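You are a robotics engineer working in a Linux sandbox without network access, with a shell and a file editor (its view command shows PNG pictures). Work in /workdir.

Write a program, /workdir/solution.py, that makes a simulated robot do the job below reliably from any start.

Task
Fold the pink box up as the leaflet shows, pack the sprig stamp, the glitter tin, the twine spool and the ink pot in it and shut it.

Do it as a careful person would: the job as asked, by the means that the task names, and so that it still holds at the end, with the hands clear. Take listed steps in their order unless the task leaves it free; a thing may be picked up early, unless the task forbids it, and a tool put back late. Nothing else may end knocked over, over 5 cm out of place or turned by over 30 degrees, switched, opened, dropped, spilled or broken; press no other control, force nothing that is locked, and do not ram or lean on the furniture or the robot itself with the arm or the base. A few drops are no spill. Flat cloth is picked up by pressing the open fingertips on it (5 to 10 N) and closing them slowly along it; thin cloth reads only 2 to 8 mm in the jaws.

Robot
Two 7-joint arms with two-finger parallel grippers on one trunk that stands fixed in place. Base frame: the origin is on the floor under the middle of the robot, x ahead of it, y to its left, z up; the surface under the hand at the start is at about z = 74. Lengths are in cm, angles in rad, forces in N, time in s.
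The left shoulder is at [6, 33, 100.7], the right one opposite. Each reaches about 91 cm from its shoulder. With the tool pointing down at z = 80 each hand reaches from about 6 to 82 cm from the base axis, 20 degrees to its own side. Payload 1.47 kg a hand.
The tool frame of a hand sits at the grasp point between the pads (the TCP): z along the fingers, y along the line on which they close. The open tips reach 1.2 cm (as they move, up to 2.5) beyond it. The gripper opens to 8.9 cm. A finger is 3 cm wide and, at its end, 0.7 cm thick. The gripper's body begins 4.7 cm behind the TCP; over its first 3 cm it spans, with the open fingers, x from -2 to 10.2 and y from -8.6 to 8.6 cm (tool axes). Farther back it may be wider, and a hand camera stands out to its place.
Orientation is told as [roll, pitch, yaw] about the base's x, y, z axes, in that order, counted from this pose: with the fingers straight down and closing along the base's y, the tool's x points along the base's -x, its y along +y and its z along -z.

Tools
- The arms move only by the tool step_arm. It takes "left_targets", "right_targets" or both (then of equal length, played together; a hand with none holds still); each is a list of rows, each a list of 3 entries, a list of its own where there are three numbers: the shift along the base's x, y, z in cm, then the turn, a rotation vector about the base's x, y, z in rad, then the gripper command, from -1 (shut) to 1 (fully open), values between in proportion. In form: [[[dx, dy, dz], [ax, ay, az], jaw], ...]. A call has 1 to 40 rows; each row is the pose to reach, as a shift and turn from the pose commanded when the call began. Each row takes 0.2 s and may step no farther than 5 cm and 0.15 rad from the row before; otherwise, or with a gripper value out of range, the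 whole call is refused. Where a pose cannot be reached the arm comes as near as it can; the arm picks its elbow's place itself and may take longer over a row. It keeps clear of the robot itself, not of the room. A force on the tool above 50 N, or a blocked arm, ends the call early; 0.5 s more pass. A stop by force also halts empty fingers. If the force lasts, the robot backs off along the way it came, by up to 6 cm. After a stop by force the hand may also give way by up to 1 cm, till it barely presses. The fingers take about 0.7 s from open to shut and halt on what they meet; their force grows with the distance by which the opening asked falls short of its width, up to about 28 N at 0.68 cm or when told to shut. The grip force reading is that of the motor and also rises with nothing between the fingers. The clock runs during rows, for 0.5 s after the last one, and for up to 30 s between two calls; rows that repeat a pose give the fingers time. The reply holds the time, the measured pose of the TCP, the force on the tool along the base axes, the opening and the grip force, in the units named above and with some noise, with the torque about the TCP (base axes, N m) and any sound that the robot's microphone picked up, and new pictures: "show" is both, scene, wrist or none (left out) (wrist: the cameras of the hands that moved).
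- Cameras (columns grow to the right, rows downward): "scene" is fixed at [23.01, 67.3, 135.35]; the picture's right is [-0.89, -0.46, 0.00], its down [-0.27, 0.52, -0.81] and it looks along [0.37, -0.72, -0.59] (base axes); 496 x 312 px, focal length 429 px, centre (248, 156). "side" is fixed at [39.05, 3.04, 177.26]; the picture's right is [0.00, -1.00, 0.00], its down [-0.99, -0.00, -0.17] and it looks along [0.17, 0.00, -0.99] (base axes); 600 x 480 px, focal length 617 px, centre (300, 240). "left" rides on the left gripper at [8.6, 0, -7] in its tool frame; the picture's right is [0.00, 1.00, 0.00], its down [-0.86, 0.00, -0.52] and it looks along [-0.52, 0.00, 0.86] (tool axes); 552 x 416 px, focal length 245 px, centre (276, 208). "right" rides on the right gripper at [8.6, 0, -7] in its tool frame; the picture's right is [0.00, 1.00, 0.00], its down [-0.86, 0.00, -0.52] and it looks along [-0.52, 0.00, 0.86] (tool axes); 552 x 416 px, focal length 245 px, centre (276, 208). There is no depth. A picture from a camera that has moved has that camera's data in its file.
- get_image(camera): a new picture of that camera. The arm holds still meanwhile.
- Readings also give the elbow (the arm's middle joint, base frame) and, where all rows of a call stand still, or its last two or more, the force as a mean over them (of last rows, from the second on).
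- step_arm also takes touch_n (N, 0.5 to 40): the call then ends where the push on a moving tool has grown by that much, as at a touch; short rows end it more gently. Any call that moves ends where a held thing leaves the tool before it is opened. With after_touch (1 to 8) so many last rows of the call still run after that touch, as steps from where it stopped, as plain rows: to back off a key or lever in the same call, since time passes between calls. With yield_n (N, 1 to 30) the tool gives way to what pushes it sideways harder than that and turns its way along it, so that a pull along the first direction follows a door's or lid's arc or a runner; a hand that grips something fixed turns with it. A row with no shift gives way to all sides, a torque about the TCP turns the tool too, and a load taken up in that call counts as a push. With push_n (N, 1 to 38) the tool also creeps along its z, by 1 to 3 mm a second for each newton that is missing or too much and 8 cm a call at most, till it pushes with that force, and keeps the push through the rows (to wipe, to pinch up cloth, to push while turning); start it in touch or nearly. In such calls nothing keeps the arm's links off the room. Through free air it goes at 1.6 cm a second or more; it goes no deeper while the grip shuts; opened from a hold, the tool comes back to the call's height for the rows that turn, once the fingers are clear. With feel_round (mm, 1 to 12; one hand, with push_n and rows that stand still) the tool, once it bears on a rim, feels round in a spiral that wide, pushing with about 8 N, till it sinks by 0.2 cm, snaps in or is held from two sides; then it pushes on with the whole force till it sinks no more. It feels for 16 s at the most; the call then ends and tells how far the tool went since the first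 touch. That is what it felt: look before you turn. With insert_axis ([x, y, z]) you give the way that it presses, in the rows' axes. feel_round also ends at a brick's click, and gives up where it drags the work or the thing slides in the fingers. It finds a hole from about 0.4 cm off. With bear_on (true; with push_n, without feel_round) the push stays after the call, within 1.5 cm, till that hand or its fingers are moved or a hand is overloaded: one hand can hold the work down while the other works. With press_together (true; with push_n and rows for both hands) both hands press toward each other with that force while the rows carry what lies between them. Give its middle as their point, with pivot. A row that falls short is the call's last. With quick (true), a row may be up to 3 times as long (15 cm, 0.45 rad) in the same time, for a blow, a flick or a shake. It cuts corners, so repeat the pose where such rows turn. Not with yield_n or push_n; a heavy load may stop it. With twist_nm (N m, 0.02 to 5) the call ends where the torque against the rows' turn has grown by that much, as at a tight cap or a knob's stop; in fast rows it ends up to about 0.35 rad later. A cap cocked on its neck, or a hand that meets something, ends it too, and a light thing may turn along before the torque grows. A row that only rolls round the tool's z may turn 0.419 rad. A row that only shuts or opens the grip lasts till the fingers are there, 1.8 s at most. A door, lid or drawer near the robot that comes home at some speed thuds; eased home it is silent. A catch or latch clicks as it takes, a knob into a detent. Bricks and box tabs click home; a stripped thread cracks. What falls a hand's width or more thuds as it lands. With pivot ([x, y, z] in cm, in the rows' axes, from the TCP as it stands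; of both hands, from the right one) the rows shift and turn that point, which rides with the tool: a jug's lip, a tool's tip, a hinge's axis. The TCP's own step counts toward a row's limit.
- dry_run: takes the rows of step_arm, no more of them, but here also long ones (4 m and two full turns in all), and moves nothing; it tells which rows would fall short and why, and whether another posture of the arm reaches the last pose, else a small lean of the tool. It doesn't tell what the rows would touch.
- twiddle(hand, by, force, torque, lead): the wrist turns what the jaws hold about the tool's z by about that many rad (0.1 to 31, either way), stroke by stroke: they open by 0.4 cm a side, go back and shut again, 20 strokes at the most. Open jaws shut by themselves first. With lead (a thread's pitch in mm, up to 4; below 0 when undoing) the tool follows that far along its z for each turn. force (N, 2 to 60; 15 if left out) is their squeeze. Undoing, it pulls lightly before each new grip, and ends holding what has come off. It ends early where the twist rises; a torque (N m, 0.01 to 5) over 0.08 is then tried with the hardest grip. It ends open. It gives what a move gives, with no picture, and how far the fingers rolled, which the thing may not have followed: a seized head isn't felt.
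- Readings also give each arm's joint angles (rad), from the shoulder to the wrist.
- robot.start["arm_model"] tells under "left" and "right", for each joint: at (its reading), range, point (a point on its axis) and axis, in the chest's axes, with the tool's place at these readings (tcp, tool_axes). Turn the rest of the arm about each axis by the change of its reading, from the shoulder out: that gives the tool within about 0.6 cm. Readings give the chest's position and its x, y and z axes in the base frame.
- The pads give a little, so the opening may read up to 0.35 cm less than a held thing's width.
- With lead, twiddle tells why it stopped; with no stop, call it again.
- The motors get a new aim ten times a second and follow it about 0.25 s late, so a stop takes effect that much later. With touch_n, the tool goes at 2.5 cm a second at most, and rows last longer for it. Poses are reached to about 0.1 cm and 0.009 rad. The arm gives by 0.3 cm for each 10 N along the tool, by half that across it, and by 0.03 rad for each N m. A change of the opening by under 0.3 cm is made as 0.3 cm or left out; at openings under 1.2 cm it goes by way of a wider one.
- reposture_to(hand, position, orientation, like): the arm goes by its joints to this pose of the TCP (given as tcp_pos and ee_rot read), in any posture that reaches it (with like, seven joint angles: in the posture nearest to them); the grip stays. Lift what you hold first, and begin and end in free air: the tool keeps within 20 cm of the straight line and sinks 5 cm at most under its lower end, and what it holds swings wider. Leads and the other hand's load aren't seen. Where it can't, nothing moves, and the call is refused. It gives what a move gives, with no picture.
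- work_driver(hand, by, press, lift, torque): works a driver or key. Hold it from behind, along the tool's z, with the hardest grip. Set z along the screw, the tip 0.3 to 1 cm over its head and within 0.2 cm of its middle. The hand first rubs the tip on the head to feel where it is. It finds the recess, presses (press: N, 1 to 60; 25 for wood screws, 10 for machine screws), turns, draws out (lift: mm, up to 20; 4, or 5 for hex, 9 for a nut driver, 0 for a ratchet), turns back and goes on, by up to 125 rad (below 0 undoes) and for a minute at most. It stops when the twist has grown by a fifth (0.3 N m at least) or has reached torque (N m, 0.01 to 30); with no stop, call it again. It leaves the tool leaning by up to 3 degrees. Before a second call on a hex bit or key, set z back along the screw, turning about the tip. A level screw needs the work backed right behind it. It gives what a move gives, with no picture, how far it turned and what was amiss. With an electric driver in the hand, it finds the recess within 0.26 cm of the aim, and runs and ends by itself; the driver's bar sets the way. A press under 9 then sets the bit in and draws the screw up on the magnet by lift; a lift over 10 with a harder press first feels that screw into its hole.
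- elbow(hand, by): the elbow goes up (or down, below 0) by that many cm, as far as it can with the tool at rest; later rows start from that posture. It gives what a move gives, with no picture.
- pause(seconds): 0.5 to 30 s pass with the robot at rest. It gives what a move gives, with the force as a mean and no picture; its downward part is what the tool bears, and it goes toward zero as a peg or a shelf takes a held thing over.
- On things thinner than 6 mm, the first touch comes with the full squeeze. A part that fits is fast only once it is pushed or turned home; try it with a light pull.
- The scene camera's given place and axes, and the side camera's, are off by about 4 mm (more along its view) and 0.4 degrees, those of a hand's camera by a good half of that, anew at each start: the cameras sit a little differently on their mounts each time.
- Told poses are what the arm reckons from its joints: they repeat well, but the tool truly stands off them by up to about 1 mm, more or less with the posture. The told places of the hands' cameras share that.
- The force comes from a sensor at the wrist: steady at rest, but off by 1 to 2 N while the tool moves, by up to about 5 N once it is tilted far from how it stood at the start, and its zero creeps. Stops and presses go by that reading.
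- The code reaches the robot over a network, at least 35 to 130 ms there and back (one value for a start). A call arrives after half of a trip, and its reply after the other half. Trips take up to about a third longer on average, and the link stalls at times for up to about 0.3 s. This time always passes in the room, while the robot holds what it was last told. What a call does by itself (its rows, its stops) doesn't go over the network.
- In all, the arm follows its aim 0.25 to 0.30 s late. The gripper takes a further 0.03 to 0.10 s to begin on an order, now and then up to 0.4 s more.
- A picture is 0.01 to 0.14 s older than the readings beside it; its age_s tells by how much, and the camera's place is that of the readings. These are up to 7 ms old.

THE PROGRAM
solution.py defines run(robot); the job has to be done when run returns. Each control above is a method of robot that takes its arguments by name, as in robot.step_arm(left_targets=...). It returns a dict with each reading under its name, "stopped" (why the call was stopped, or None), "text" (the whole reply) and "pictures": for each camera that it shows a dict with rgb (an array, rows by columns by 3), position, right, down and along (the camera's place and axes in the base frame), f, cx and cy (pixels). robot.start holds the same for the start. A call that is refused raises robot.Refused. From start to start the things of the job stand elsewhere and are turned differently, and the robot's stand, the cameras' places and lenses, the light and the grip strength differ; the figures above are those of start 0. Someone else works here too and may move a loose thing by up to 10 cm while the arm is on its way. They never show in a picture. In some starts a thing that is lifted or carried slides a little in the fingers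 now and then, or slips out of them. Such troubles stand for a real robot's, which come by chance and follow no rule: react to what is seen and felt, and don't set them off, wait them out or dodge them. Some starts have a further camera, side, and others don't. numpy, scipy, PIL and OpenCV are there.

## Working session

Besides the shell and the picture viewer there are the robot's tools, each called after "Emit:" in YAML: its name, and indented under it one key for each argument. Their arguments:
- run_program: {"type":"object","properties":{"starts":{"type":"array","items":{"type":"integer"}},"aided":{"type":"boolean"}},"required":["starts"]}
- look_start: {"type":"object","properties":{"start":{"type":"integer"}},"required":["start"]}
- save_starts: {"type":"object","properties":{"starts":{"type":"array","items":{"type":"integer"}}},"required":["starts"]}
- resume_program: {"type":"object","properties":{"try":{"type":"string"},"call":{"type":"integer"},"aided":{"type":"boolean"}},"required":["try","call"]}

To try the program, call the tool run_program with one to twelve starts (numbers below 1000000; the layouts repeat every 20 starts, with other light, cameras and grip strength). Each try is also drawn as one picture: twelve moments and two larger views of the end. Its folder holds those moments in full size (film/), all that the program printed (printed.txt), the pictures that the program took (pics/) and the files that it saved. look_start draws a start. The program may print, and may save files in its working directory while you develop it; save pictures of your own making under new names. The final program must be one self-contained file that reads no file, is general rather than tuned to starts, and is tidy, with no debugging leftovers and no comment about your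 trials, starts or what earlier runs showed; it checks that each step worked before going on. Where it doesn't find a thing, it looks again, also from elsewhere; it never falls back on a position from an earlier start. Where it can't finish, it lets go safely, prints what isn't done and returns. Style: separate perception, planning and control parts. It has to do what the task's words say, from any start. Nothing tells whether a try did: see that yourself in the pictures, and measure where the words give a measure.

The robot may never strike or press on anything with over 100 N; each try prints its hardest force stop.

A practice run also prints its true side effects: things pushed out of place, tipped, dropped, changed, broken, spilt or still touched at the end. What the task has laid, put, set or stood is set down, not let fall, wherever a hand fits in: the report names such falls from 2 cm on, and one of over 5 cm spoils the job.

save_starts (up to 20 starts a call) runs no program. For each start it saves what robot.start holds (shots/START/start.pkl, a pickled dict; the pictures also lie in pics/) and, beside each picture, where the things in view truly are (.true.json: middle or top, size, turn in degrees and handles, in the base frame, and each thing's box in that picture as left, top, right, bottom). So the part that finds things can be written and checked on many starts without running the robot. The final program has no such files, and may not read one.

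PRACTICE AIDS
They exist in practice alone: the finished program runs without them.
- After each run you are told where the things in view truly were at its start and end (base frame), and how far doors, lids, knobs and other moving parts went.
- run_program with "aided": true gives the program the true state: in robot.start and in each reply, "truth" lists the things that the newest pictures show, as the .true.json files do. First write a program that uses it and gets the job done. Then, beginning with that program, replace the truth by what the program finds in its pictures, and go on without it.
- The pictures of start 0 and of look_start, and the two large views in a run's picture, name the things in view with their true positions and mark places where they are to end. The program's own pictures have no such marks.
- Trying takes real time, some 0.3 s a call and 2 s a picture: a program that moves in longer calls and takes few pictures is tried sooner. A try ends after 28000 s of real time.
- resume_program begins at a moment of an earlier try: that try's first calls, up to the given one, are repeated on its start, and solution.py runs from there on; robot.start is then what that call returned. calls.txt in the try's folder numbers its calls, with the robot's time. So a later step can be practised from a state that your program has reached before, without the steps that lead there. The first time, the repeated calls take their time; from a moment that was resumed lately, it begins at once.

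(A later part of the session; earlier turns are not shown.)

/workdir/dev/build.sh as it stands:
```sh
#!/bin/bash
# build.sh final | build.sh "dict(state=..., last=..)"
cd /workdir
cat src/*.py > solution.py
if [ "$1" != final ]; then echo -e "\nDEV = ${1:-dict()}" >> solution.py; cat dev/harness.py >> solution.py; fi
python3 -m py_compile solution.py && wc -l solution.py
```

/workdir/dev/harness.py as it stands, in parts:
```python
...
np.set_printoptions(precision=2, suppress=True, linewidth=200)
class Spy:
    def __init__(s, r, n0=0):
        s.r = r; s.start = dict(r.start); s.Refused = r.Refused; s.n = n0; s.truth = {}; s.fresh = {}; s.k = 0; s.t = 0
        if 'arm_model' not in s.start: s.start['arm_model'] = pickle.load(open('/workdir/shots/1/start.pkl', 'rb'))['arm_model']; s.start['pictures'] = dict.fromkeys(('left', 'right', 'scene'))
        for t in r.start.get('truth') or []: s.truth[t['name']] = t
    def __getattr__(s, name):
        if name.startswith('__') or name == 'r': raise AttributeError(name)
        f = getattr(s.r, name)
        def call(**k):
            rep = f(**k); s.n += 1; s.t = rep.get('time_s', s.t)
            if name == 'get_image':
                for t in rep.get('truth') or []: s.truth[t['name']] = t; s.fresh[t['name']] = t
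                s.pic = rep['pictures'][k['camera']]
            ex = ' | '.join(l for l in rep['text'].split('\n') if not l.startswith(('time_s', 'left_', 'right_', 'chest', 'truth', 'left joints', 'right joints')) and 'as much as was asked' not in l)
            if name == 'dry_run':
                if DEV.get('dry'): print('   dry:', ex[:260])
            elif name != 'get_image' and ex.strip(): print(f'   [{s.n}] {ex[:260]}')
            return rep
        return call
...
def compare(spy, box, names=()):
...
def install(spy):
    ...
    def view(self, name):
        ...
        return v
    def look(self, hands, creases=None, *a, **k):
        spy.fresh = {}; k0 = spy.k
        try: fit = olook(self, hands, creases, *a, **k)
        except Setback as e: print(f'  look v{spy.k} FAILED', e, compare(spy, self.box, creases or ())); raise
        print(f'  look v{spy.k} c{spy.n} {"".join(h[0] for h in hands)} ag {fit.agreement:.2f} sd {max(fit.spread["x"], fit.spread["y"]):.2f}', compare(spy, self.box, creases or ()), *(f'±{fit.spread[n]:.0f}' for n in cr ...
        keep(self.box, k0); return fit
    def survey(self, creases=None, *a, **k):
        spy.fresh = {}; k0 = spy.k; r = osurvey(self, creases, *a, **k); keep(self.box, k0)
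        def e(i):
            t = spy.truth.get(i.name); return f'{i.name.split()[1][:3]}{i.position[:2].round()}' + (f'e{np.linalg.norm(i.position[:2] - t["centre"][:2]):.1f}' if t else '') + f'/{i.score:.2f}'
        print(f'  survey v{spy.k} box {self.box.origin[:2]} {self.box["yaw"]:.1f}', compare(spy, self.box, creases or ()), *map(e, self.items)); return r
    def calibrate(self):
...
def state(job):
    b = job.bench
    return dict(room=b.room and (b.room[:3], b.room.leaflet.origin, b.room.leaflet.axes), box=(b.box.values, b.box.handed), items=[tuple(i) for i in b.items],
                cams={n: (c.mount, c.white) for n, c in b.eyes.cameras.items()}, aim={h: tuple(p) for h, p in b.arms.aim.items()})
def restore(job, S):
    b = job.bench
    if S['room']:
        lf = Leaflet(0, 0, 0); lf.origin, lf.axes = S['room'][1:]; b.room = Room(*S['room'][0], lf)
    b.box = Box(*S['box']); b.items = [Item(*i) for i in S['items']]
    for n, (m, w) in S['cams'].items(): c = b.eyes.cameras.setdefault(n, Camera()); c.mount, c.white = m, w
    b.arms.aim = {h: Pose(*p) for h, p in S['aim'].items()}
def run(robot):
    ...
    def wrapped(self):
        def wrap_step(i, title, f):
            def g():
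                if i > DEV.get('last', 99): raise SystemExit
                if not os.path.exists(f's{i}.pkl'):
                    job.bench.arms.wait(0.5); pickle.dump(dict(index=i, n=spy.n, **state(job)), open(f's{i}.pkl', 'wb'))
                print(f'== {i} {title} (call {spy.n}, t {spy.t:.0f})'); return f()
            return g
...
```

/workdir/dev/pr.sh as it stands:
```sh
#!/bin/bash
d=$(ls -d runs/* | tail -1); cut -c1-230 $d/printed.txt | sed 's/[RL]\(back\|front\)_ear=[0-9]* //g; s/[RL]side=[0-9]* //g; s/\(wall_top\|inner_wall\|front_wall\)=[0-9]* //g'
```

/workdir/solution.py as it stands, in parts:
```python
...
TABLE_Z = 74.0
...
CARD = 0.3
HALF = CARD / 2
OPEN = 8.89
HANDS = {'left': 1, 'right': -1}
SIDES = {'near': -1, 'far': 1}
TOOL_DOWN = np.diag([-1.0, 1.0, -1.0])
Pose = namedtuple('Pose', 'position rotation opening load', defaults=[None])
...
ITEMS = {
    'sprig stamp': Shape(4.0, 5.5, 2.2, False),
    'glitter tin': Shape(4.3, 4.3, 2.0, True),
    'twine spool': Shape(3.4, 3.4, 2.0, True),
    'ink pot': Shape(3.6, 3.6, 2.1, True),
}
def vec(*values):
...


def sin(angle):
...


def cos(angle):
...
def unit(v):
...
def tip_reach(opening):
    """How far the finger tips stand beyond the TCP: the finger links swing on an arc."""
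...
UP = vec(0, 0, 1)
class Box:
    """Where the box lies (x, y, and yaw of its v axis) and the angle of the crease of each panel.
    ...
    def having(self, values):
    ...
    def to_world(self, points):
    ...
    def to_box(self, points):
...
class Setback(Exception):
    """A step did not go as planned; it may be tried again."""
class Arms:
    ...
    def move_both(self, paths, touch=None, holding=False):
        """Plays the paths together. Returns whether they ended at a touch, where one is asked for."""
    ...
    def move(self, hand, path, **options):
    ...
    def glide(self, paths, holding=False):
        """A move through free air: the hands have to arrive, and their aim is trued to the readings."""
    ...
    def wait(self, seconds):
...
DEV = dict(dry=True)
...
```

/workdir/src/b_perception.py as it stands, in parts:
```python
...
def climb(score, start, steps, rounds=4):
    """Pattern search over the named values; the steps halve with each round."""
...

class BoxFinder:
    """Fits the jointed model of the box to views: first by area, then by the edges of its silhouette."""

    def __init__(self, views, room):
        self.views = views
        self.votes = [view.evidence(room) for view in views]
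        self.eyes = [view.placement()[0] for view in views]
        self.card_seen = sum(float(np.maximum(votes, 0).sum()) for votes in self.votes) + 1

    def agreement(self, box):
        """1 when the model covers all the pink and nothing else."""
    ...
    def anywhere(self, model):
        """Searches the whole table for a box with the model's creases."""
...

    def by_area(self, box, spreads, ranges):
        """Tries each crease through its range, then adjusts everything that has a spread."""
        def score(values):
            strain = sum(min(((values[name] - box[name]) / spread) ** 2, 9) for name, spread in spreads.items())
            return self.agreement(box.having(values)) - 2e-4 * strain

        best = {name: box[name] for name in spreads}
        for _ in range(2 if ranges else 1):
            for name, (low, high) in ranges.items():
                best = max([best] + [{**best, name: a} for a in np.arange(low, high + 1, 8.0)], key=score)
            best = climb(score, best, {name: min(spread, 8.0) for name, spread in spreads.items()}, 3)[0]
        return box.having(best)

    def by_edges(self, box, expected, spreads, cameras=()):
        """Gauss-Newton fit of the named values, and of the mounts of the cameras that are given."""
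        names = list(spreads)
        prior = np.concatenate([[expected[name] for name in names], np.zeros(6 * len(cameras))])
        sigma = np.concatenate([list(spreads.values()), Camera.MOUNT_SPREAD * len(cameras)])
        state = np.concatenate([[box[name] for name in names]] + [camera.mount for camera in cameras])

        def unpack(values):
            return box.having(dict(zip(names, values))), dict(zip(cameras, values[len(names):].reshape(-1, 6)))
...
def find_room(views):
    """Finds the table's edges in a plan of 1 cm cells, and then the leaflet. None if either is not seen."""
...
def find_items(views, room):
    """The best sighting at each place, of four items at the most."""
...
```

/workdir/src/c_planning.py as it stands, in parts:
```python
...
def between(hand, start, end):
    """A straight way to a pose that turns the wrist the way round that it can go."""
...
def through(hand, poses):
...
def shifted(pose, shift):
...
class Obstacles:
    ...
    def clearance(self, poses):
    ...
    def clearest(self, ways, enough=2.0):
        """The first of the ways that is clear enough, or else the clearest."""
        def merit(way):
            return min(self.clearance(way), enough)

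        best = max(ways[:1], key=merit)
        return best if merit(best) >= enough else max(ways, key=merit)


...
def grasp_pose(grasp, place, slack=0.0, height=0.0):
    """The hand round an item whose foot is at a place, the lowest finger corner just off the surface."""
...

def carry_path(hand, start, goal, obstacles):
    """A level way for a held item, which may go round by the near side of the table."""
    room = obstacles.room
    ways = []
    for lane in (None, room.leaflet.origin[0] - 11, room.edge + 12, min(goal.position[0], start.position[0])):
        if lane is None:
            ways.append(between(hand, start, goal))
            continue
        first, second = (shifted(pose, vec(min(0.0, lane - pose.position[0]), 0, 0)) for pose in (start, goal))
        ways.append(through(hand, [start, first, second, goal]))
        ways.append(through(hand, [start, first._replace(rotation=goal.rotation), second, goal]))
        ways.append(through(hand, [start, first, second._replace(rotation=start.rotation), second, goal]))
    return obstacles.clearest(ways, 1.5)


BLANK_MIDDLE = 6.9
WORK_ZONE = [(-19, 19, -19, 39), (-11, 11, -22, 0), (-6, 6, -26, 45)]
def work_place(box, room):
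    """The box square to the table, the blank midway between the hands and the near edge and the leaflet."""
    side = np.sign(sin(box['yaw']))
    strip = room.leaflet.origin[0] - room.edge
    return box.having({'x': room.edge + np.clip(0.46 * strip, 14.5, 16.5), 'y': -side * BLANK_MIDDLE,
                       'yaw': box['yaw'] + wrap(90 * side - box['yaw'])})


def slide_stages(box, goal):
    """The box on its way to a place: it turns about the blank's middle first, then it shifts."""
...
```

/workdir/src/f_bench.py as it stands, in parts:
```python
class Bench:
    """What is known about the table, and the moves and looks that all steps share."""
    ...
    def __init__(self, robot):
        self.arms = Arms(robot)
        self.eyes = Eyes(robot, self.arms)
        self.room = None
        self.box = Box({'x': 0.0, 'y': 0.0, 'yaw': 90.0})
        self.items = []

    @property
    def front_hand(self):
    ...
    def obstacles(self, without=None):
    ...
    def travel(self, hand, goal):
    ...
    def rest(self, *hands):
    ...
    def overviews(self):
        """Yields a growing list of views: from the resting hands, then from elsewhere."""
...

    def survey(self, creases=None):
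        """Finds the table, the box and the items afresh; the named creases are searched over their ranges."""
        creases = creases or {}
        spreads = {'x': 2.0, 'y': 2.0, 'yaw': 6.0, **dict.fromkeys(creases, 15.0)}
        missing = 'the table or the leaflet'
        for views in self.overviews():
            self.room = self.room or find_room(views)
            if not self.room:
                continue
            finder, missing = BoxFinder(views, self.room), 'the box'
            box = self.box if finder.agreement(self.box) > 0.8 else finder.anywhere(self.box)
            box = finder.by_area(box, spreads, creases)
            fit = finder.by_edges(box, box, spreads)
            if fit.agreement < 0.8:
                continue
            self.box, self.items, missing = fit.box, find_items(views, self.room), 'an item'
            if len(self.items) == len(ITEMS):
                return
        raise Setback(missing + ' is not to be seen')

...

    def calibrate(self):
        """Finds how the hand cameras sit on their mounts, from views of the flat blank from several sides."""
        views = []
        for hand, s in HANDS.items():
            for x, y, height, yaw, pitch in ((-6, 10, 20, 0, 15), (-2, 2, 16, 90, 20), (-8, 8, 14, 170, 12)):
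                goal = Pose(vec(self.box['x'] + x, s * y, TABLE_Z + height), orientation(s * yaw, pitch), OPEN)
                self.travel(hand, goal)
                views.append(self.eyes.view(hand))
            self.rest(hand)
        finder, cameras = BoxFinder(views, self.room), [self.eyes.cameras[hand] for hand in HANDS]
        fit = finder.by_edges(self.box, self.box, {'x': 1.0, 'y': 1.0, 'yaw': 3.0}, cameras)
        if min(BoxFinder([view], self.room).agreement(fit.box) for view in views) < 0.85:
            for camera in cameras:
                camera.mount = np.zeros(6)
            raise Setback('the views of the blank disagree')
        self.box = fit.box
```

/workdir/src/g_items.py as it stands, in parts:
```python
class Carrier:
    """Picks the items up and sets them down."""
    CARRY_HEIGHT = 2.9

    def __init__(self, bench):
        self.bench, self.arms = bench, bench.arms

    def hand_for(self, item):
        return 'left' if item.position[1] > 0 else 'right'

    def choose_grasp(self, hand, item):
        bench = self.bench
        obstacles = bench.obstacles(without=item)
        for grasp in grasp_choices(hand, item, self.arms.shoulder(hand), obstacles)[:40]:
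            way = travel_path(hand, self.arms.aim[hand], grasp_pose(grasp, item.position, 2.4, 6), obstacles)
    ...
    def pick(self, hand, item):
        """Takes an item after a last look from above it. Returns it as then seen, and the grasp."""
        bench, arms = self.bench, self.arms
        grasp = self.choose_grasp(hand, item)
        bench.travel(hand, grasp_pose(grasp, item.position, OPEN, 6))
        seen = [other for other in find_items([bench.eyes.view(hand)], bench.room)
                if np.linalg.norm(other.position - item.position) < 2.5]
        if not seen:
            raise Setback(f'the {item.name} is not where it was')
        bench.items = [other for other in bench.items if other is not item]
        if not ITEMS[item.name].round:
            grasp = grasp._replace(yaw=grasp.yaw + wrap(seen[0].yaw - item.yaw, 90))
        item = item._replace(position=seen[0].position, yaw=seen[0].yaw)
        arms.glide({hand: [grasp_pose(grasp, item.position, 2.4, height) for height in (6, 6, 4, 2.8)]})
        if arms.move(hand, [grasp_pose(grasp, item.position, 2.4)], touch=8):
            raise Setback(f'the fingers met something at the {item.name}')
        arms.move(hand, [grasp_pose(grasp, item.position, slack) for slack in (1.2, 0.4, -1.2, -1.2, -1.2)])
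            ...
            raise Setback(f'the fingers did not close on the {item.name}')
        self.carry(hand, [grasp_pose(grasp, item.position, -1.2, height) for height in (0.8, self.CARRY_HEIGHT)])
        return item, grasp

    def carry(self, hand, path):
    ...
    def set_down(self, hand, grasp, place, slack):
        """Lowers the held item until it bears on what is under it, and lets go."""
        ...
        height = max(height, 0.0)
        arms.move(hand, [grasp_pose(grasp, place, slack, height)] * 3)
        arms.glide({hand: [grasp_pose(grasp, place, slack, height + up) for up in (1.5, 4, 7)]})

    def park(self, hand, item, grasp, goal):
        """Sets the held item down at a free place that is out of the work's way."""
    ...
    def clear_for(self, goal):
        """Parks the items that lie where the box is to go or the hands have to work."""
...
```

```bash
cd /workdir; f(){ cut -c1-170 runs/$1_*/printed.txt | sed 's/[RL]\(back\|front\)_ear=[0-9]* //g; s/[RL]side=[0-9]* //g; s/| box.*//' | paste -sd' ' | sed 's/  */ /g; s/ \((\|[a-z]* tip\|[a-z]* d \)/\n\1/g'; }; f 033 | head -24 | cut -c1-200; echo; f 040 | sed 's/\(wall_top\|inner_wall\|front_wall\)=[0-9]* //g' | cut -c1-170 | head -40; echo; f 044 | sed 's/\(wall_top\|inner_wall\|front_wall\)=[0-9]* //g' | cut -c1-170 | head -14; echo;  f 049 | sed 's/\(wall_top\|inner_wall\|front_wall\)=[0-9]* //g' | cut -c1-190; head -c 700 runs/035_*/solution.py >/dev/null; tail -12 runs/035_*/solution.py
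```

```text
edge d 9.44 z 0.04 fo 4.3 fz 2.5 other [-4. 0.3 24.2]
lifted d 7.11 z 5.67 fo 7.1 fz 2.8 other [-3.9 0.6 24.4]
way d 3.53 z 7.01 fo 2.7 fz 1.5 other [-3.5 0.9 24.2] inner_wall=1 wall_top=5 front_wall=29
(65, 15, 10) Q [ 0.06 -11.53 7.64] f [ 1. -2. -0.4] L [-3.2 1.9 23.7] inner_wall=5 back_wall=1 wall_top=9 front_wall=67
(91, 42, 12) Q [ 0.17 -5.54 7.28] f [ 0.1 -3.7 1.7] L [-3.1 0.4 22.7] inner_wall=12 wall_top=38 front_wall=91
(91, 90, 14) Q [ 0.27 -4.15 4.57] f [ 0.4 -2.4 5.4] L [-3.1 0.1 23. ] inner_wall=31 wall_top=70 front_wall=90
(91, 91, 48) Q [ 0.19 -4.32 2.78] f [0.5 1.2 5.1] L [-3. 0.2 23. ] inner_wall=57 wall_top=75 front_wall=90
(91, 91, 68) Q [ 0.22 -4.7 1.96] f [0.9 2.1 4.8] L [-2.8 0.2 23. ] inner_wall=71 wall_top=79 front_wall=90
(91, 91, 78) Q [ 0.17 -5.03 1.43] f [0.8 2.4 3.9] L [-2.7 0.1 23. ] inner_wall=80 wall_top=81 front_wall=90
(91, 91, 82) Q [ 0.18 -5.16 1.32] f [0.2 3.5 4. ] L [-2.6 -0.1 22.7] inner_wall=82 wall_top=82 front_wall=90
(91, 91, 86) Q [ 0.2 -5.17 1.26] f [-0.2 4.6 5.9] L [-2.3 -0.1 22.6] inner_wall=82 wall_top=82 front_wall=89
(91, 91, 90) Q [ 0.19 -5.19 1.23] f [0.6 6.3 7.6] L [-2.4 -0.4 22.5] inner_wall=82 wall_top=82 front_wall=89
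(91, 91, 94) Q [ 0.2 -5.23 1.22] f [0.9 8.4 7.4] L [-2.3 -0.5 22.5] inner_wall=82 wall_top=82 front_wall=89
(91, 91, 98) Q [ 0.16 -5.38 1.22] f [ 0.4 10.1 9. ] L [-2.2 -1.3 21.8] inner_wall=82 wall_top=83 front_wall=88 inner_wall=48 wall_top=48 front_wall=51 short right [48.51 -2.11 84.94] [48.8 -1.57 86.44

 grip 0.97 20.1 tip [ 0.03 -7.83 1.84] f [ 0.2 -1. 0.1] m [-0.16 -0.01 0.01]
rocked tip [ 0.05 -3.36 11.32] f [ 0.1 -0.7 1.9] m [-0.53 -0.03 -0.04] back_wall=29 flap z [47.4, -23.1, 77.5]
under tip [-12.24 24.45 0.83] f [-0.2 0.4 0.4] other [ 0. -0.8 0.3] lid
down tip [ 0.02 18.06 0.42] f [-1.7 -0.6 23.3] other [-1.9 3.2 -5.1]
on tip [-12.39 24.45 0.72] f [-1.9 3.2 -5.1] other [-1.7 -0.6 23.3] Rlid_wing=37 back_wall=9 inner_wall=91
up tip [-11.62 24.46 1.48] f [-6.7 3.6 0.6] other [-1.5 -0.2 22.9] Rlid_wing=57 back_wall=9 back_wall=9 Rlid_wing=30 inner_wall=91
under tip [12.23 24.44 0.78] f [-0.1 0.3 0.5] other [ 0. -0.8 0.5] lid
down tip [ 0.14 18.03 0.43] f [-0.3 -0.1 23. ] other [ 1.5 2.9 -5.3]
on tip [12.32 24.51 0.65] f [ 1.5 2.9 -5.3] other [-0.3 -0.1 23. ] Llid_wing=39 back_wall=9 Rlid_wing=30 inner_wall=91
up tip [11.43 24.55 1.46] f [ 3.7 2.1 -3.6] other [-0.3 0.1 22.9] Llid_wing=62 back_wall=9 Rlid_wing=30 back_wall=10 Llid_wing=33 Rlid_wing=30 inner_wall=91
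under tip [ 0.03 30.4 0.81] f [-0.3 0.2 0.5] other [-0.1 -0.8 0.6] lid
down tip [ 0.03 18.11 0.44] f [-1.4 1.2 22.4] other [-0.8 0.9 -3.3]
on tip [ 0.02 30.37 0.73] f [-0.8 0.9 -3.3] other [-1.4 1.2 22.4] lid_flap=26 back_wall=9 Rlid_wing=30 Llid_wing=33 inner_wall=91
up tip [ 0.05 29.4 2.46] f [-1.1 3.6 -1.5] other [-1.5 1.3 22.4] lid_flap=60 back_wall=9 Rlid_wing=30 Llid_wing=33 back_wall=9 lid_flap=32 Rlid_wing=30 Llid_wing=33 fold 
fold d -2.42 z 1.31 fo 1.1 fz 3.6 other [-1.3 1.3 22.3] lid_flap=156 back_wall=9 Rlid_wing=30 Llid_wing=33 back_wall=9 lid_flap=94 Rlid_wing=30 Llid_wing=33 fold 100 d -0
fold d -2.45 z 1.51 fo 2.1 fz 3.9 other [-1.1 1.2 22.3] Rlid_wing=153 lid_flap=94 back_wall=9 Llid_wing=33 back_wall=9 Rlid_wing=92 Llid_wing=33 lid_flap=94 fold 100 d -0
fold d -2.28 z 1.63 fo 1.5 fz 4.3 other [-1.4 0.9 22.8] Llid_wing=149 lid_flap=94 back_wall=9 Rlid_wing=92 back_wall=9 Rlid_wing=92 Llid_wing=90 lid_flap=94 Llid_wing=90 

 back_wall=9 lid_flap=32 Rlid_wing=30 Llid_wing=33 fold 94 d 0.13 z 2.86 fo 3.6 fz 0.6 other [-1.3 1.1 22.4] lid_flap=90 back_wall=9 Rlid_wing=30 Llid_wing=33 back_wall=9
fold d -2.27 z 1.53 fo 1.8 fz 3.9 other [-1.2 1.2 22.3] Rlid_wing=151 back_wall=9 lid_flap=45 Llid_wing=33 back_wall=9 Rlid_wing=91 Llid_wing=33 lid_flap=45 fold 100 d -0
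fold d -2.25 z 1.67 fo 1.5 fz 4.2 other [-1.3 1.1 22.8] Llid_wing=148 back_wall=9 lid_flap=45 Rlid_wing=91 back_wall=9 Rlid_wing=91 Llid_wing=89 lid_flap=45 short left [4
guard tip [-0.11 -7.37 5.14] f [ 0.8 -0.1 6.4] other [-0.7 0.1 0.2]
(90, 0, 13.5, 55) tip [-0.06 11.29 14.45] f [-0.6 0.3 0.6] other [-0.6 -1.2 1.1] 8.87 lid_flap=44 Rlid_wing=91 Llid_wing=89
(90, 30, 13.5, 55) tip [-0.05 4.12 12.72] f [-0.7 0.6 0.8] other [-0.5 -1.3 1.1] 8.83 lid_flap=44 back_wall=36 lid=-1 Rlid_wing=91 Llid_wing=89 wall_top=86
(88, 52, 9.3, 50) tip [-0.01 4.14 7.28] f [-0.7 0.1 0.6] other [-0.5 -1.3 1.2] 8.87 lid_flap=44 back_wall=35 lid=-1 Rlid_wing=91 Llid_wing=89 wall_top=86
cap tip [-0.04 5.53 6.24] f [-0.3 0.3 0.4] other [-0.5 -1.2 1.2] lid_flap=44 back_wall=34 lid=-1 Rlid_wing=91 Llid_wing=89 wall_top=86
cap tip [0.01 4.7 5.28] f [-0.4 0. 0.4] other [-0.4 -1.2 1. ] lid_flap=44 back_wall=34 lid=-1 Rlid_wing=91 Llid_wing=89 wall_top=86
flap tip [-0.03 -7.27 6.45] f [-0.2 -1.2 1.2] other [-0.5 0. 0. ] lid_flap=44 lid=-1 back_wall=34 Rlid_wing=91 Llid_wing=89 wall_top=86
(15, 99) tip [-0.03 -7.4 5.43] f [-0.4 -1.1 1.2] other [-0.4 0. -0.1] lid_flap=44 lid=-1 back_wall=34 Rlid_wing=91 Llid_wing=89 wall_top=86
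(11, 97) tip [-0.03 -7.39 5.44] f [-0.5 -1.3 1.3] other [-0.4 0.1 0.1] lid_flap=44 lid=-1 back_wall=34 Rlid_wing=91 Llid_wing=89 lid_flap=44 back_wall=34 lid=-1 Rlid_wing

 lid_flap=45 Rlid_wing=91 Llid_wing=89 lid_flap=45 Rlid_wing=91 Llid_wing=89
guard tip [-0.06 -7.24 5. ] f [ 1.7 0.8 19.8] other [-0.6 0.4 0.3] lid_flap=45 Rlid_wing=91 Llid_wing=89
(90, 0, 13.5, 55) tip [ 0.02 11.28 14.54] f [-0.4 0.7 0.5] other [ 0.8 -0.2 20.5] 8.83 lid=6 lid_flap=45 Llid_wing=89 Rlid_wing=91
(90, 30, 13.5, 55) tip [-0.06 4.17 12.89] f [-0. 1.2 1.1] other [ 0.5 -1.2 20.5] 8.87 lid=28 lid_flap=45 Rlid_wing=91 Llid_wing=89 back_wall=91
cap tip [0. 6. 6.52] f [-1.1 2. 0.8] other [ 0.6 -1.1 20.3] back_wall=91 lid=47 lid_flap=45 Llid_wing=89
cap tip [-0. 4.42 5.37] f [-1. 0.9 0.9] other [-0.4 -2.2 1.6] lid=70 back_wall=91 lid_flap=45 Llid_wing=89
seat tip [-0.08 -8.55 2.75] f [-0.4 -3.9 1.3] other [-0.1 2.3 0.7] lid=72 lid_flap=45 back_wall=90 Llid_wing=89 lid_flap=45 lid=71 back_wall=90 Llid_wing=89 Rlid_wing=91 flap 90 tip [-0.13 -
(15, 100, 2.8, 31) tip [-0.17 -7.13 5.6 ] f [-0.2 -7.4 1. ] other [-0.6 6.4 0. ] lid_flap=117 lid=80 back_wall=86 Llid_wing=89
(11, 98, 2.8, 34) tip [-0.24 -7.12 5.34] f [ 0.3 -5.5 -1.6] other [-1.8 5.4 4.8] lid_flap=124 lid=81 back_wall=86 Llid_wing=89 lid=83 back_wall=86 lid_flap=91 Llid_wing=89 7 tip [-0.02 4.02 
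        return tilt_pose(l, P, phi, (P[0] + 8.3) / cos(phi))
    l.go(F, [push(90, w) for w in (5.6, 5.0, 4.4, 4.4)])
    for seg in (((50, 50), (56, 56), (62, 62)), ((68, 68), (74, 74), (79, 79))):
        l.go(F, [down(*s) for s in seg + seg[-1:] * 3]); st(str(seg[-1])); l.look(F, 'c%d' % seg[-1][0])
    for w in (2.0, 1.6, 1.25, 0.6):
        l.go(F, [tilt_pose(l, (-8.3 + max(w, 1), 1.6), 0, max(w, 1))[:2] + (jaw_of(w),)] * 4); st(str(w)); l.look(F, 'd%d' % (10 * w))
        if 'click' in extra(b.last): break
    p = b.cmd[F]; l.go(F, [(None, None, jaw_of(3))] * 4 + [(p[0] + A(0, 0, 7), None, None)]); l.look(F, 'e')
def run(robot):
    l = Lab(robot); b, f, F, L, go = l.b, l.f, l.F, l.L, l.go
    l.refit(F); front_pinch(l)
    release(l, L, 8); l.look(F, 'end')
```

```bash
cd /workdir; cat > src/d_folding.py <<'E'


# ======================================================================================
# Planning: the folds
# ======================================================================================

TO_LID, TO_FRONT, TO_ROBOT = (0, 1), (0, -1), (-1, 0)
FRONT_CHAIN = ('front wall', 'wall top', 'inner wall')
WALL_V, WALL_TOP = -7.82, 4.85


def tool(box, tip, lean=0.0, toward=TO_LID, camera=TO_ROBOT, opening=0.0, pad=None, load=None):
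    """A hand pose told in the box frame.

    The tool points down and leans `toward` a direction. `tip` is the middle between the finger tips
    or, with `pad`, the pad's edge on the finger whose pad faces that way. `load` is the force that
    the work is expected to put on the tool.
    """
    z = box.axes @ vec(toward[0] * sin(lean), toward[1] * sin(lean), -cos(lean))
    y = unit(np.cross(z, box.axes @ vec(*camera, 0)))
    position = box.to_world(tip) - z * tip_reach(opening)
    if pad is not None:
        position = position + y * np.sign(y @ box.axes @ vec(*pad, 0)) * opening / 2
    return Pose(position, np.stack([np.cross(y, z), y, z], 1), opening,
                None if load is None else box.axes @ vec(*load))


def dwell(path, rows=2):
    return path + path[-1:] * rows


def pressing(box, spot, level, force, gaps=(3.0, 1.5, 0.7, 0.3, 0.1), **how):
    """Shut fingers land slowly on a spot at a level, and end in a push with the force."""
    level += 0.3 * sin(how.get('lean', 0))
    return ([tool(box, (*spot, level + gap), **how) for gap in gaps]
            + dwell([tool(box, (*spot, level), load=(0, 0, force * share), **how) for share in (0.1, 0.3, 0.6, 1)]))


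def easing_off(pose, height):
    """From where a pressing hand truly is: unload first, so that nothing is dragged, then rise."""
    return [pose, pose, shifted(pose, 0.5 * UP), shifted(pose, height * UP)]


def dragging(box, goal, v, toward):
    """One of the two hands that press on the blank and slide it: a finger grips better than the table."""
    def moved_to(stage, path):
        return [pose._replace(position=pose.position + stage.to_world((0, v, 0)) - goal.to_world((0, v, 0)))
                for pose in path]

    landing = pressing(goal, (0, v), CARD, 8, gaps=(9.0, 3.0, 1.5, 0.7, 0.3, 0.1), lean=12, toward=toward)
    return moved_to(box, landing) + dwell([moved_to(stage, landing)[-1] for stage in slide_stages(box, goal)])


class Leaf:
    """Paths for the pad of one open finger against the free edge of a panel whose crease is on the table."""
    STAND_OFF = 0.6

    def __init__(self, box, hinge, outward, length, camera=TO_ROBOT, opening=OPEN):
        self.box, self.hinge, self.outward = box, vec(*hinge), vec(*outward)
        self.length, self.camera, self.opening = length, camera, opening

    def pad(self, out, z, lean=2.5, press=0.0):
        return tool(self.box, (*(self.hinge + self.outward * out), z), lean, -self.outward, self.camera,
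                    self.opening, -self.outward, (0, 0, press))

    def viewpoint(self):
        return self.pad(self.opening / 2 - 3.5, 9.0)

    def beside(self, *heights):
        return [self.pad(self.length + self.STAND_OFF, z) for z in heights]

    def landing(self):
        return self.beside(2.0, 1.0, 0.5, 0.2) + [self.pad(self.length + self.STAND_OFF, 0.03, press=4)] * 3

    def lifting(self, floor, top, squeeze, curl=0.0):
        """The tip slides along the table into the card's edge; the pad's friction then takes it up."""
        radius = self.length - squeeze
        path = dwell([self.pad(out, floor, press=2.5)
                      for out in (self.length + 0.3, self.length + 0.05, self.length - squeeze / 2, radius)], 4)
        for angle in (1, 3, 8, 14, 20, 27, (27 + top) / 2, top):
            r = radius + (squeeze - 0.2) * min(1, angle / 35) - curl * (angle / 40) ** 2
            path.append(self.pad(r * cos(angle) + 0.1 * sin(angle), floor + r * sin(angle)))
        return dwell(path)

    def against(self, angle, lean=None):
        lean = np.interp(angle, (90, 140), (2.5, 19.5)) if lean is None else lean
        if angle <= 90:
            return self.pad(self.length * cos(angle) + HALF * sin(angle), max(0.3, self.length * sin(angle) - 0.9), lean)
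        r = self.length - 1.0
        return self.pad(r * cos(angle) + HALF * sin(angle), HALF + r * sin(angle) - HALF * cos(angle), lean)

    def folding(self, end):
        return dwell(self.beside(3.0, 1.0, 0.4) + [self.against(angle) for angle in [*range(10, int(end), 10), end]])

    def leaving(self, end):
        if end < 110:
            return [self.against(angle) for angle in (80, 65, 50)] + self.beside(3.0, 8.0)
        return ([self.against(angle, 20) for angle in (140, 125, 110, 95)]
                + [self.pad(1.5, self.length + 0.3, 15), self.pad(1.5, 9.0, 10)])


def ear_leaf(box, side, end):
    u, sign, length = (10.9, -1, 5.68) if end == 'front' else (11.95, 1, 5.18)
    return Leaf(box, (SIDES[side] * u, sign * 7.82), (0, sign), length)


def lid_leaf(box, name):
    if name == 'flap':
        return Leaf(box, (0, 27.97), TO_LID, 3.7, TO_ROBOT, 4.0)
    s = SIDES[name.split()[0]]
    return Leaf(box, (s * 8.2, 23.8), (s, 0), 3.7, TO_LID, 5.0)


class Side:
    """A side is raised by pushing on the outer edge of its upright front ear."""

    def __init__(self, box, name):
        self.box, self.s = box, SIDES[name]
        self.start = box[name + ' side'] if box[name + ' side'] > 30 else 0.0
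        self.along = 4.7 if self.start and name == 'far' else 3.2

    def at(self, angle, out=4.35, along=None, push=0.0):
        radial, normal = vec(self.s * cos(angle), 0, sin(angle)), vec(-self.s * sin(angle), 0, cos(angle))
        tip = vec(self.s * 8.65, WALL_V, HALF) + radial * out + normal * (along or self.along)
        return tool(self.box, tip, 12, TO_LID, TO_LID, OPEN, (-self.s, 0), radial * push)

    def viewpoint(self):
        return shifted(self.at(self.start, 5.1 + self.start / 40), 4.5 * UP)

    def raising(self):
        start, force = self.start, 3.0 if self.start else 5.0
        approach = [self.at(start, 6.0), self.at(start, 5.0)] if start else [self.at(0, 5.1), self.at(0, 4.6)]
        return dwell([self.viewpoint()] + approach + [
            self.at(angle, 4.25, push=force * min(1, 0.2 + (angle - start) / 40))
            for angle in [start, start + 4, *np.arange(start + 10, 88, 10), 90, 91]])

    def leaving(self):
        return [self.at(angle) for angle in (85, 75, 65, 55, 48)] + [self.at(48, 5.5), self.at(60, 8.0)]


def on_back_ears(box, roll, z, force=0.0):
    """Open fingers over the two back ears: the near one is on its ear, the far one is rolled up."""
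    return tool(box, (-5.15 + 0.7 * cos(roll), 7.82, z + 0.7 * sin(roll)), roll, (1, 0), TO_LID, OPEN, (1, 0),
                (0, 0, force))


def taking_near_side(box):
    stages = [(6, 0), (5, 0), (4.4, 0), (4.0, 0), (3.8, 0), (3.6, 3), (3.6, 6), (3.6, 6), (3.4, 10), (3.3, 10)]
    return dwell([on_back_ears(box, 12, z, force) for z, force in stages])


def taking_both_sides(box):
    stages = [(8, 10), (5, 10), (3, 10), (2, 12), (1, 15), (0, 20)]
    return dwell([on_back_ears(box, roll, 3.2, force) for roll, force in stages])


def finger_depth(lean, facing, corners):
    """How far the finger's (sideways, upward) corners stand out from its tip against a face's normal."""
    sideways, upward = vec(cos(lean), sin(lean)), vec(-sin(lean), cos(lean))
    return max(-(a * sideways + b * upward) @ facing for a, b in corners)


ONE_FINGER = ((0, 0), (0.7, 0), (1.37, 0.85))
SHUT_FINGERS = ONE_FINGER + tuple((-a, b) for a, b in ONE_FINGER)


class FrontWall:
    """Paths in the (v, z) plane that roll the front wall, the wall top and the inner wall in."""

    def __init__(self, box):
        self.box = box
        self.leaf = Leaf(box, (0, -8.15), TO_FRONT, 9.5)

    @staticmethod
    def on_inner_wall(angles, along, lean=0.0, corners=None):
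        """A point of the inner wall or, with a finger's corners, the tip that touches its outer face there."""
        turned = np.cumsum(angles)
        point = vec(-8.15, HALF) + vec(4.5, 0.68, along) @ np.stack([-cos(turned), sin(turned)], 1)
        facing = vec(-sin(turned[2]), -cos(turned[2]))
        return point + facing * (HALF + finger_depth(lean, facing, corners)) if corners else point

    def viewpoint(self):
        return tool(self.box, (0, -14.0, 12.0), opening=OPEN)

    def coaxing(self, angles):
        """The pad, just under the free edge, bends the three creases until the front wall keeps a slope."""
        path = []
        for angle in angles:
            turned = 2.4 * angle
            v, z = self.on_inner_wall((angle, 0.8 * angle, 0.6 * angle), 4.3 if turned <= 90 else 3.3)
            out = -8.15 - v + HALF * sin(turned) - 0.3 * max(0, 1 - turned / 90)
            path.append(self.leaf.pad(out, max(0.3, z - (turned <= 90))))
        return path

    def coaxing_up(self):
        return dwell([self.leaf.pad(10.3, z) for z in (5.0, 1.0, 0.4)]
                     + self.coaxing((0, 3, 6, 10, 14, 18, 22, 26, 30, 35, 40)))

    def coaxing_off(self):
        return self.coaxing((30, 22)) + [self.leaf.pad(10.3, 4.5), self.leaf.pad(11.5, 9.0)]

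    def shut_on(self, angles):
        turned = sum(angles)
        lean = np.interp(turned, (150, 200, 240), (15, 12, 0))
        if turned < 70:
            v, z = self.on_inner_wall(angles, 4.3) + (-0.85 - HALF * sin(turned), -2.0)
        else:
            v, z = self.on_inner_wall(angles, np.interp(turned, (90, 180, 270), (2.7, 3.1, 3.9)), lean, SHUT_FINGERS)
        return tool(self.box, (0, v, max(z, 0.25)), lean)

    def rolling(self):
        """Shut fingers push the chain over and down into the tray, which sets its three creases."""
        stages = [(22, 4, 1), (28, 6, 2), (35, 9, 5), (42, 12, 8), (58, 15, 10), (65, 15, 10), (75, 16, 10),
                  (85, 16, 10), (91, 18, 11), (91, 30, 12), (91, 42, 12), (91, 54, 12), (91, 66, 13), (91, 78, 13),
                  (91, 90, 14), (91, 91, 25), (91, 91, 36), (91, 91, 48), (91, 91, 58), (91, 91, 68), (91, 91, 74),
                  (91, 91, 78), (91, 91, 82)]
        return dwell([tool(self.box, (0, -20.5, z), 15) for z in (9, 9, 9, 9, 2.5)] + list(map(self.shut_on, stages)))

    def rolling_off(self):
        return [self.shut_on((91, 91, 78)), tool(self.box, (0, -4, 2)), tool(self.box, (0, -4, 8), 10),
                tool(self.box, (0, -10, 11), 10)]

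    def _inner_pad(self, point, lean, opening):
        return tool(self.box, (0, *point), lean, TO_LID, TO_ROBOT, opening, TO_FRONT)

    def pinching(self):
        """The outer finger stands the front wall up; the inner one then draws the inner wall down to it."""
        def pushing(angle, opening=6.2):
            point = vec(-8.15, HALF) + 3.3 * vec(-cos(angle), sin(angle)) - HALF * vec(sin(angle), cos(angle))
            return self._inner_pad(point + opening * vec(cos(25), sin(25)), 25, opening)

        path = [shifted(pushing(35), 8 * UP)] * 3 + dwell([pushing(angle) for angle in (35, 45, 55, 65, 75, 85, 90)])
        path += [pushing(90, opening) for opening in (5.6, 5.0, 4.4, 4.4)]
        for angle in (50, 56, 62, 62, 68, 74, 79, 79, 79):
            lean = min(25, 0.33 * (166 - 2 * angle))
            point = self.on_inner_wall((90, angle, angle), np.interp(angle, (50, 80), (3.1, 3.2)), lean, ONE_FINGER)
            path.append(self._inner_pad(point, lean, (point[0] + 8.3) / cos(lean)))
        for opening in (2.0, 1.6, 1.25, 0.6):
            path += [self._inner_pad((max(opening, 1) - 8.3, 1.6), 0, max(opening, 1))._replace(opening=opening)] * 4
        return path


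def on_front_wall(box, opening, z=1.8, rock=0.0):
    """Fingers astride the finished front wall, with the tray rocked about its back crease."""
    dv, dz = WALL_V - 8.17, z - HALF
    tip = (0, 8.17 + dv * cos(rock) + dz * sin(rock), HALF - dv * sin(rock) + dz * cos(rock))
    return tool(box, tip, rock, TO_FRONT, opening=1.0)._replace(opening=opening)


def wedge(box, tip, lean=45.0, load=None):
    """The open hand leans in from beyond the lid; the tip is that of its lower finger."""
    return tool(box, tip, lean, TO_FRONT, TO_ROBOT, OPEN, TO_FRONT, load)


def prying(box, name):
    """For a wing or the flap: the way under it while the lid floats, the way up and the way out."""
    if name == 'flap':
        def at(out, z, lean=45):
            return wedge(box, (0, 27.97 + out, z), lean)

        return ([at(6, 8), at(6, 2), at(6, 0.8), at(2.3, 0.8)],
                [at(2.6 * cos(a) + HALF, 2.6 * sin(a), lean) for a, lean in ((35, 45), (45, 42), (55, 38), (65, 35))],
                [at(2.6, 1.2, 35), at(4.5, 1.2, 35), at(4.5, 6, 35)])

    def at(out, z, v=24.3):
        return wedge(box, (SIDES[name.split()[0]] * (9.75 + out), v, z))

    return ([at(2.5, 8, 29), at(2.5, 2, 29), at(2.5, 0.8, 29), at(2.5, 0.8)],
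            [at(3.1 * cos(a) + HALF, 3.1 * sin(a) - 1.4) for a in (50, 58, 66)],
            [at(2.8, 0.9), at(4.3, 1.2), at(4.3, 6, 28)])


def on_lid(back, lid, along, off=HALF):
    """The (v, z) of a point that lies off the lid's outer face, for angles of the back wall and the lid."""
    turned = back + lid
    return (vec(8.17, HALF) + 4.5 * vec(cos(back), sin(back)) + along * vec(cos(turned), sin(turned))
            + off * vec(sin(turned), -cos(turned)))


def under_lid(box, back, along=13.6):
    return wedge(box, (0, *on_lid(back, 0, along)))


class Closing:
    """Poses that shut the box. `slope` is the lid's angle above the level, once the back wall stands."""

    def __init__(self, box):
        self.box = box

    def guard(self, v, z, force=0.0):
        """The front hand on or before the front wall, leaning clear of the lid."""
        return tool(self.box, (0, v, z), 42, load=(0, 0, force))

    def behind_lid(self, back, lid, along=13.5, lean=55):
        """The upper finger's outer face on the lid."""
        facing = vec(-sin(back + lid), -cos(back + lid))
        point = on_lid(back, lid, along, HALF + finger_depth(lean, facing, ONE_FINGER))
        return wedge(self.box, (0, *(point + OPEN * vec(cos(lean), -sin(lean)))), lean)

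    def cap(self, slope, gap=0.0, force=0.0):
        """The lower finger behind the back wall, the upper one on the lid."""
        corner = on_lid(90, 0, 0, 0)
        tip = vec(corner[0] + HALF + gap, 3.3)
        rise = (corner - tip) @ vec(sin(slope), cos(slope)) - 0.1
        return wedge(self.box, (0, *tip), slope + np.degrees(np.arcsin(rise / OPEN)), (0, force, 0))

    def on_flap(self, slope, flap, along=None, lean=25, force=0.0):
        """Shut fingers on the flap's outer face, and always above the front wall."""
        crease, turned = on_lid(88, 92 - slope, 15.3, 0), 180 - slope + flap
        direction = vec(cos(turned), sin(turned))
        along = min(along or np.interp(flap, (45, 99), (3.5, 2.8)), (5.75 - crease[1]) / min(direction[1], -0.01))
        tip = crease + along * direction + HALF * vec(sin(turned), -cos(turned)) - 0.7 * vec(cos(lean), sin(lean))
        return tool(self.box, (0, *tip), lean, load=(0, -force, 0))


SLOTS = {'sprig stamp': (3.5, 2.9), 'glitter tin': (-3.7, 2.9), 'ink pot': (3.6, -2.8), 'twine spool': (-3.6, -2.8)}


def in_tray(box, item):
    u, v, _ = box.to_box(item.position)
    return abs(u) < 8.5 and abs(v) < 8.0


def free_slot(box, item, others):
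    """The item's own slot or, where another item lies there, the roomiest one."""
    def room(slot):
        return min([np.linalg.norm(box.to_box(other.position)[:2] - slot) for other in others] + [5.0])

    return max([SLOTS[item.name], *SLOTS.values()], key=room)


def packing_place(box, room):
    """Far enough from the table's edge that items can be carried round the lid over the table."""
    square = work_place(box, room)
    return square.having({'x': max(square['x'], min(room.edge + 20, room.leaflet.origin[0] - 13))})
E
python3 - <<'E'
p='/workdir/src/c_planning.py'; s=open(p).read()
a=s.index('def carry_path'); b=s.index('BLANK_MIDDLE = 6.9')
s=s[:a]+'''def carry_path(hand, start, goal, obstacles):
    """A level way for a held item: straight, or along a lane nearer to the robot."""
    room = obstacles.room
    ways = [between(hand, start, goal)]
    for lane in (room.leaflet.origin[0] - 11, min(goal.position[0], start.position[0]), room.edge + 4):
        first, second = (shifted(pose, vec(min(0.0, lane - pose.position[0]), 0, 0)) for pose in (start, goal))
        for rotation in (start.rotation, goal.rotation, TOOL_DOWN):
            ways.append(through(hand, [start, first, first._replace(rotation=rotation),
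                                       second._replace(rotation=rotation), second, goal]))
    return obstacles.clearest(ways, 1.5)


'''+s[b:]
s=s.replace("np.clip(0.46 * strip, 14.5, 16.5)","np.clip(0.47 * strip, 14.2, 16.5)")
s=s.replace('''        def merit(way):
            return min(self.clearance(way), enough)

        best = max(ways[:1], key=merit)
        return best if merit(best) >= enough else max(ways, key=merit)
''','''        clearances = []
        for way in ways:
            clearances.append(self.clearance(way))
            if clearances[-1] >= enough:
                break
        return ways[int(np.argmax(clearances))]
''')
open(p,'w').write(s)
p='/workdir/src/b_perception.py'; s=open(p).read()
a=s.index('    def by_area'); b=s.index('    def by_edges')
s=s[:a]+'''    def by_area(self, box, spreads, choices):
        """Takes the best of each list of choices for the creases, then adjusts all that has a spread."""
        def score(values):
            strain = sum(min(((values[name] - box[name]) / spread) ** 2, 9) for name, spread in spreads.items())
            return self.agreement(box.having(values)) - 2e-4 * strain

        best = {name: box[name] for name in spreads}
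        for _ in range(2 if choices else 1):
            for options in choices:
                best = max([best] + [{**best, **option} for option in options], key=score)
            best = climb(score, best, {name: min(spread, 8.0) for name, spread in spreads.items()}, 3)[0]
        return box.having(best)

'''+s[b:]
s=s.replace('''class BoxFinder:''','''def sweep(name, high=112, low=0):
    """The angles at which a crease is looked for."""
    return [{name: float(angle)} for angle in range(low, high + 1, 8)]


class BoxFinder:''')
open(p,'w').write(s)
p='/workdir/src/f_bench.py'; s=open(p).read()
a=s.index('    def survey'); b=s.index('    def calibrate')
s=s[:a]+'''    def survey(self, *choices):
        """Finds the table, the box and the items afresh. Each list of choices names creases to measure."""
        spreads = {'x': 2.0, 'y': 2.0, 'yaw': 6.0, **{name: 12.0 for options in choices for name in options[0]}}
        missing = 'the table or the leaflet'
        for views in self.overviews():
            self.room = self.room or find_room(views)
            if not self.room:
                continue
            finder, missing = BoxFinder(views, self.room), 'the box'
            box = finder.by_area(self.box, spreads, choices)
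            if finder.agreement(box) < 0.85:
                box = max(box, finder.by_area(finder.anywhere(self.box), spreads, choices), key=finder.agreement)
            fit = finder.by_edges(box, box, spreads)
            if fit.agreement < 0.75:
                continue
            self.box, missing = Box(fit.box.values), 'an item'
            if self.packed:
                return
            self.items = find_items(views, self.room)
            if len(self.items) == len(ITEMS):
                return
        raise Setback(missing + ' is not to be seen')

    def look(self, hand, *choices, drift=0.5):
        """Trues the box's place by a hand's camera, and measures the creases that the choices name."""
        creases = [name for options in choices for name in options[0]]
        spreads = {'x': drift, 'y': drift, 'yaw': 3 * drift, **dict.fromkeys(creases, 10.0)}
        finder = BoxFinder([self.eyes.view(hand)], self.room)
        rough = finder.by_area(self.box, spreads, choices)
        fit = finder.by_edges(rough, self.box.having({name: rough[name] for name in creases}), spreads)
        if fit.agreement < 0.75 or np.linalg.norm(fit.box.origin - self.box.origin) > 2.5:
            raise Setback('the box is not where it was')
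        self.box = fit.box
        return fit

    def expect(self, creases):
        self.box = self.box.having(creases)

    def let_up(self, hand, height=6.0):
        self.arms.move(hand, easing_off(self.arms.pose(hand)._replace(opening=self.arms.aim[hand].opening), height))

'''+s[b:]
s=s.replace("        self.items = []\n","        self.items = []\n        self.packed = False\n")
s=s.replace('''        """Finds how the hand cameras sit on their mounts, from views of the flat blank from several sides."""
''','''        """Finds how the hand cameras sit on their mounts, from views of the flat blank from several sides."""
''')
open(p,'w').write(s)
p='/workdir/src/g_items.py'; s=open(p).read()
s=s.replace('''    CARRY_HEIGHT = 2.9

    def __init__(self, bench):
        self.bench, self.arms = bench, bench.arms
''','''    CARRY_HEIGHT, OVER_WALL = 2.9, 5.6

    def __init__(self, bench):
        self.bench, self.arms = bench, bench.arms
        self.held = None
''')
s=s.replace('''        self.carry(hand, [grasp_pose(grasp, item.position, -1.2, height) for height in (0.8''','''        self.held = hand
        self.carry(hand, [grasp_pose(grasp, item.position, -1.2, height) for height in (0.8''')
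s=s.replace('''        arms.move(hand, [grasp_pose(grasp, place, slack, height)] * 3)
''','''        arms.move(hand, [grasp_pose(grasp, place, slack, height)] * 3)
        self.held = None
''')
s+='''
    def stow(self, hand, item, grasp):
        """Takes the held item low to the tray's side, then over the wall to its slot."""
        bench = self.bench
        front = hand == bench.front_hand
        bench.look(bench.lid_hand if front else bench.front_hand, sweep('back wall', 88, 24), drift=1.0)
        box = bench.box
        u, v = free_slot(box, item, bench.items)
        grasp = grasp._replace(yaw=box['yaw'] + 180 * front)
        gate, slot = box.to_world((u, -14, 0) if front else (-16, min(v, 0), 0)), box.to_world((u, v, CARD))
        self.carry(hand, carry_path(hand, self.arms.aim[hand], grasp_pose(grasp, gate, -1.2, self.CARRY_HEIGHT),
                                    bench.obstacles()))
        bench.look(bench.lid_hand if front else bench.front_hand, drift=0.3)
        slot = bench.box.to_world((u, v, CARD))
        self.carry(hand, through(hand, [self.arms.aim[hand], grasp_pose(grasp, gate, -1.2, self.OVER_WALL),
                                        grasp_pose(grasp, slot, -1.2, self.OVER_WALL - CARD)]))
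        self.set_down(hand, grasp, slot, 0.9)

    def pack(self):
        """Packs items until all four are seen in the tray. One that needs a tilted hand is fetched first."""
        bench = self.bench
        for _ in range(3 * len(ITEMS)):
            bench.survey(sweep('back wall', 88, 24))
            loose = [item for item in bench.items if not in_tray(bench.box, item)]
            if not loose:
                bench.packed = True
                return
            item = min(loose, key=lambda each: np.linalg.norm(each.position - bench.box.origin))
            hand = self.hand_for(item)
            item, grasp = self.pick(hand, item)
            if grasp.tilt:
                self.park(hand, item, grasp, bench.box)
            else:
                self.stow(hand, item, grasp)
        raise Setback('the items do not stay in the tray')

    def let_go(self):
        """Sets a held item down on whatever is under it."""
        hand, self.held = self.held, None
        if hand and self.arms.pose(hand).opening > 2.5:
            pose = self.arms.aim[hand]
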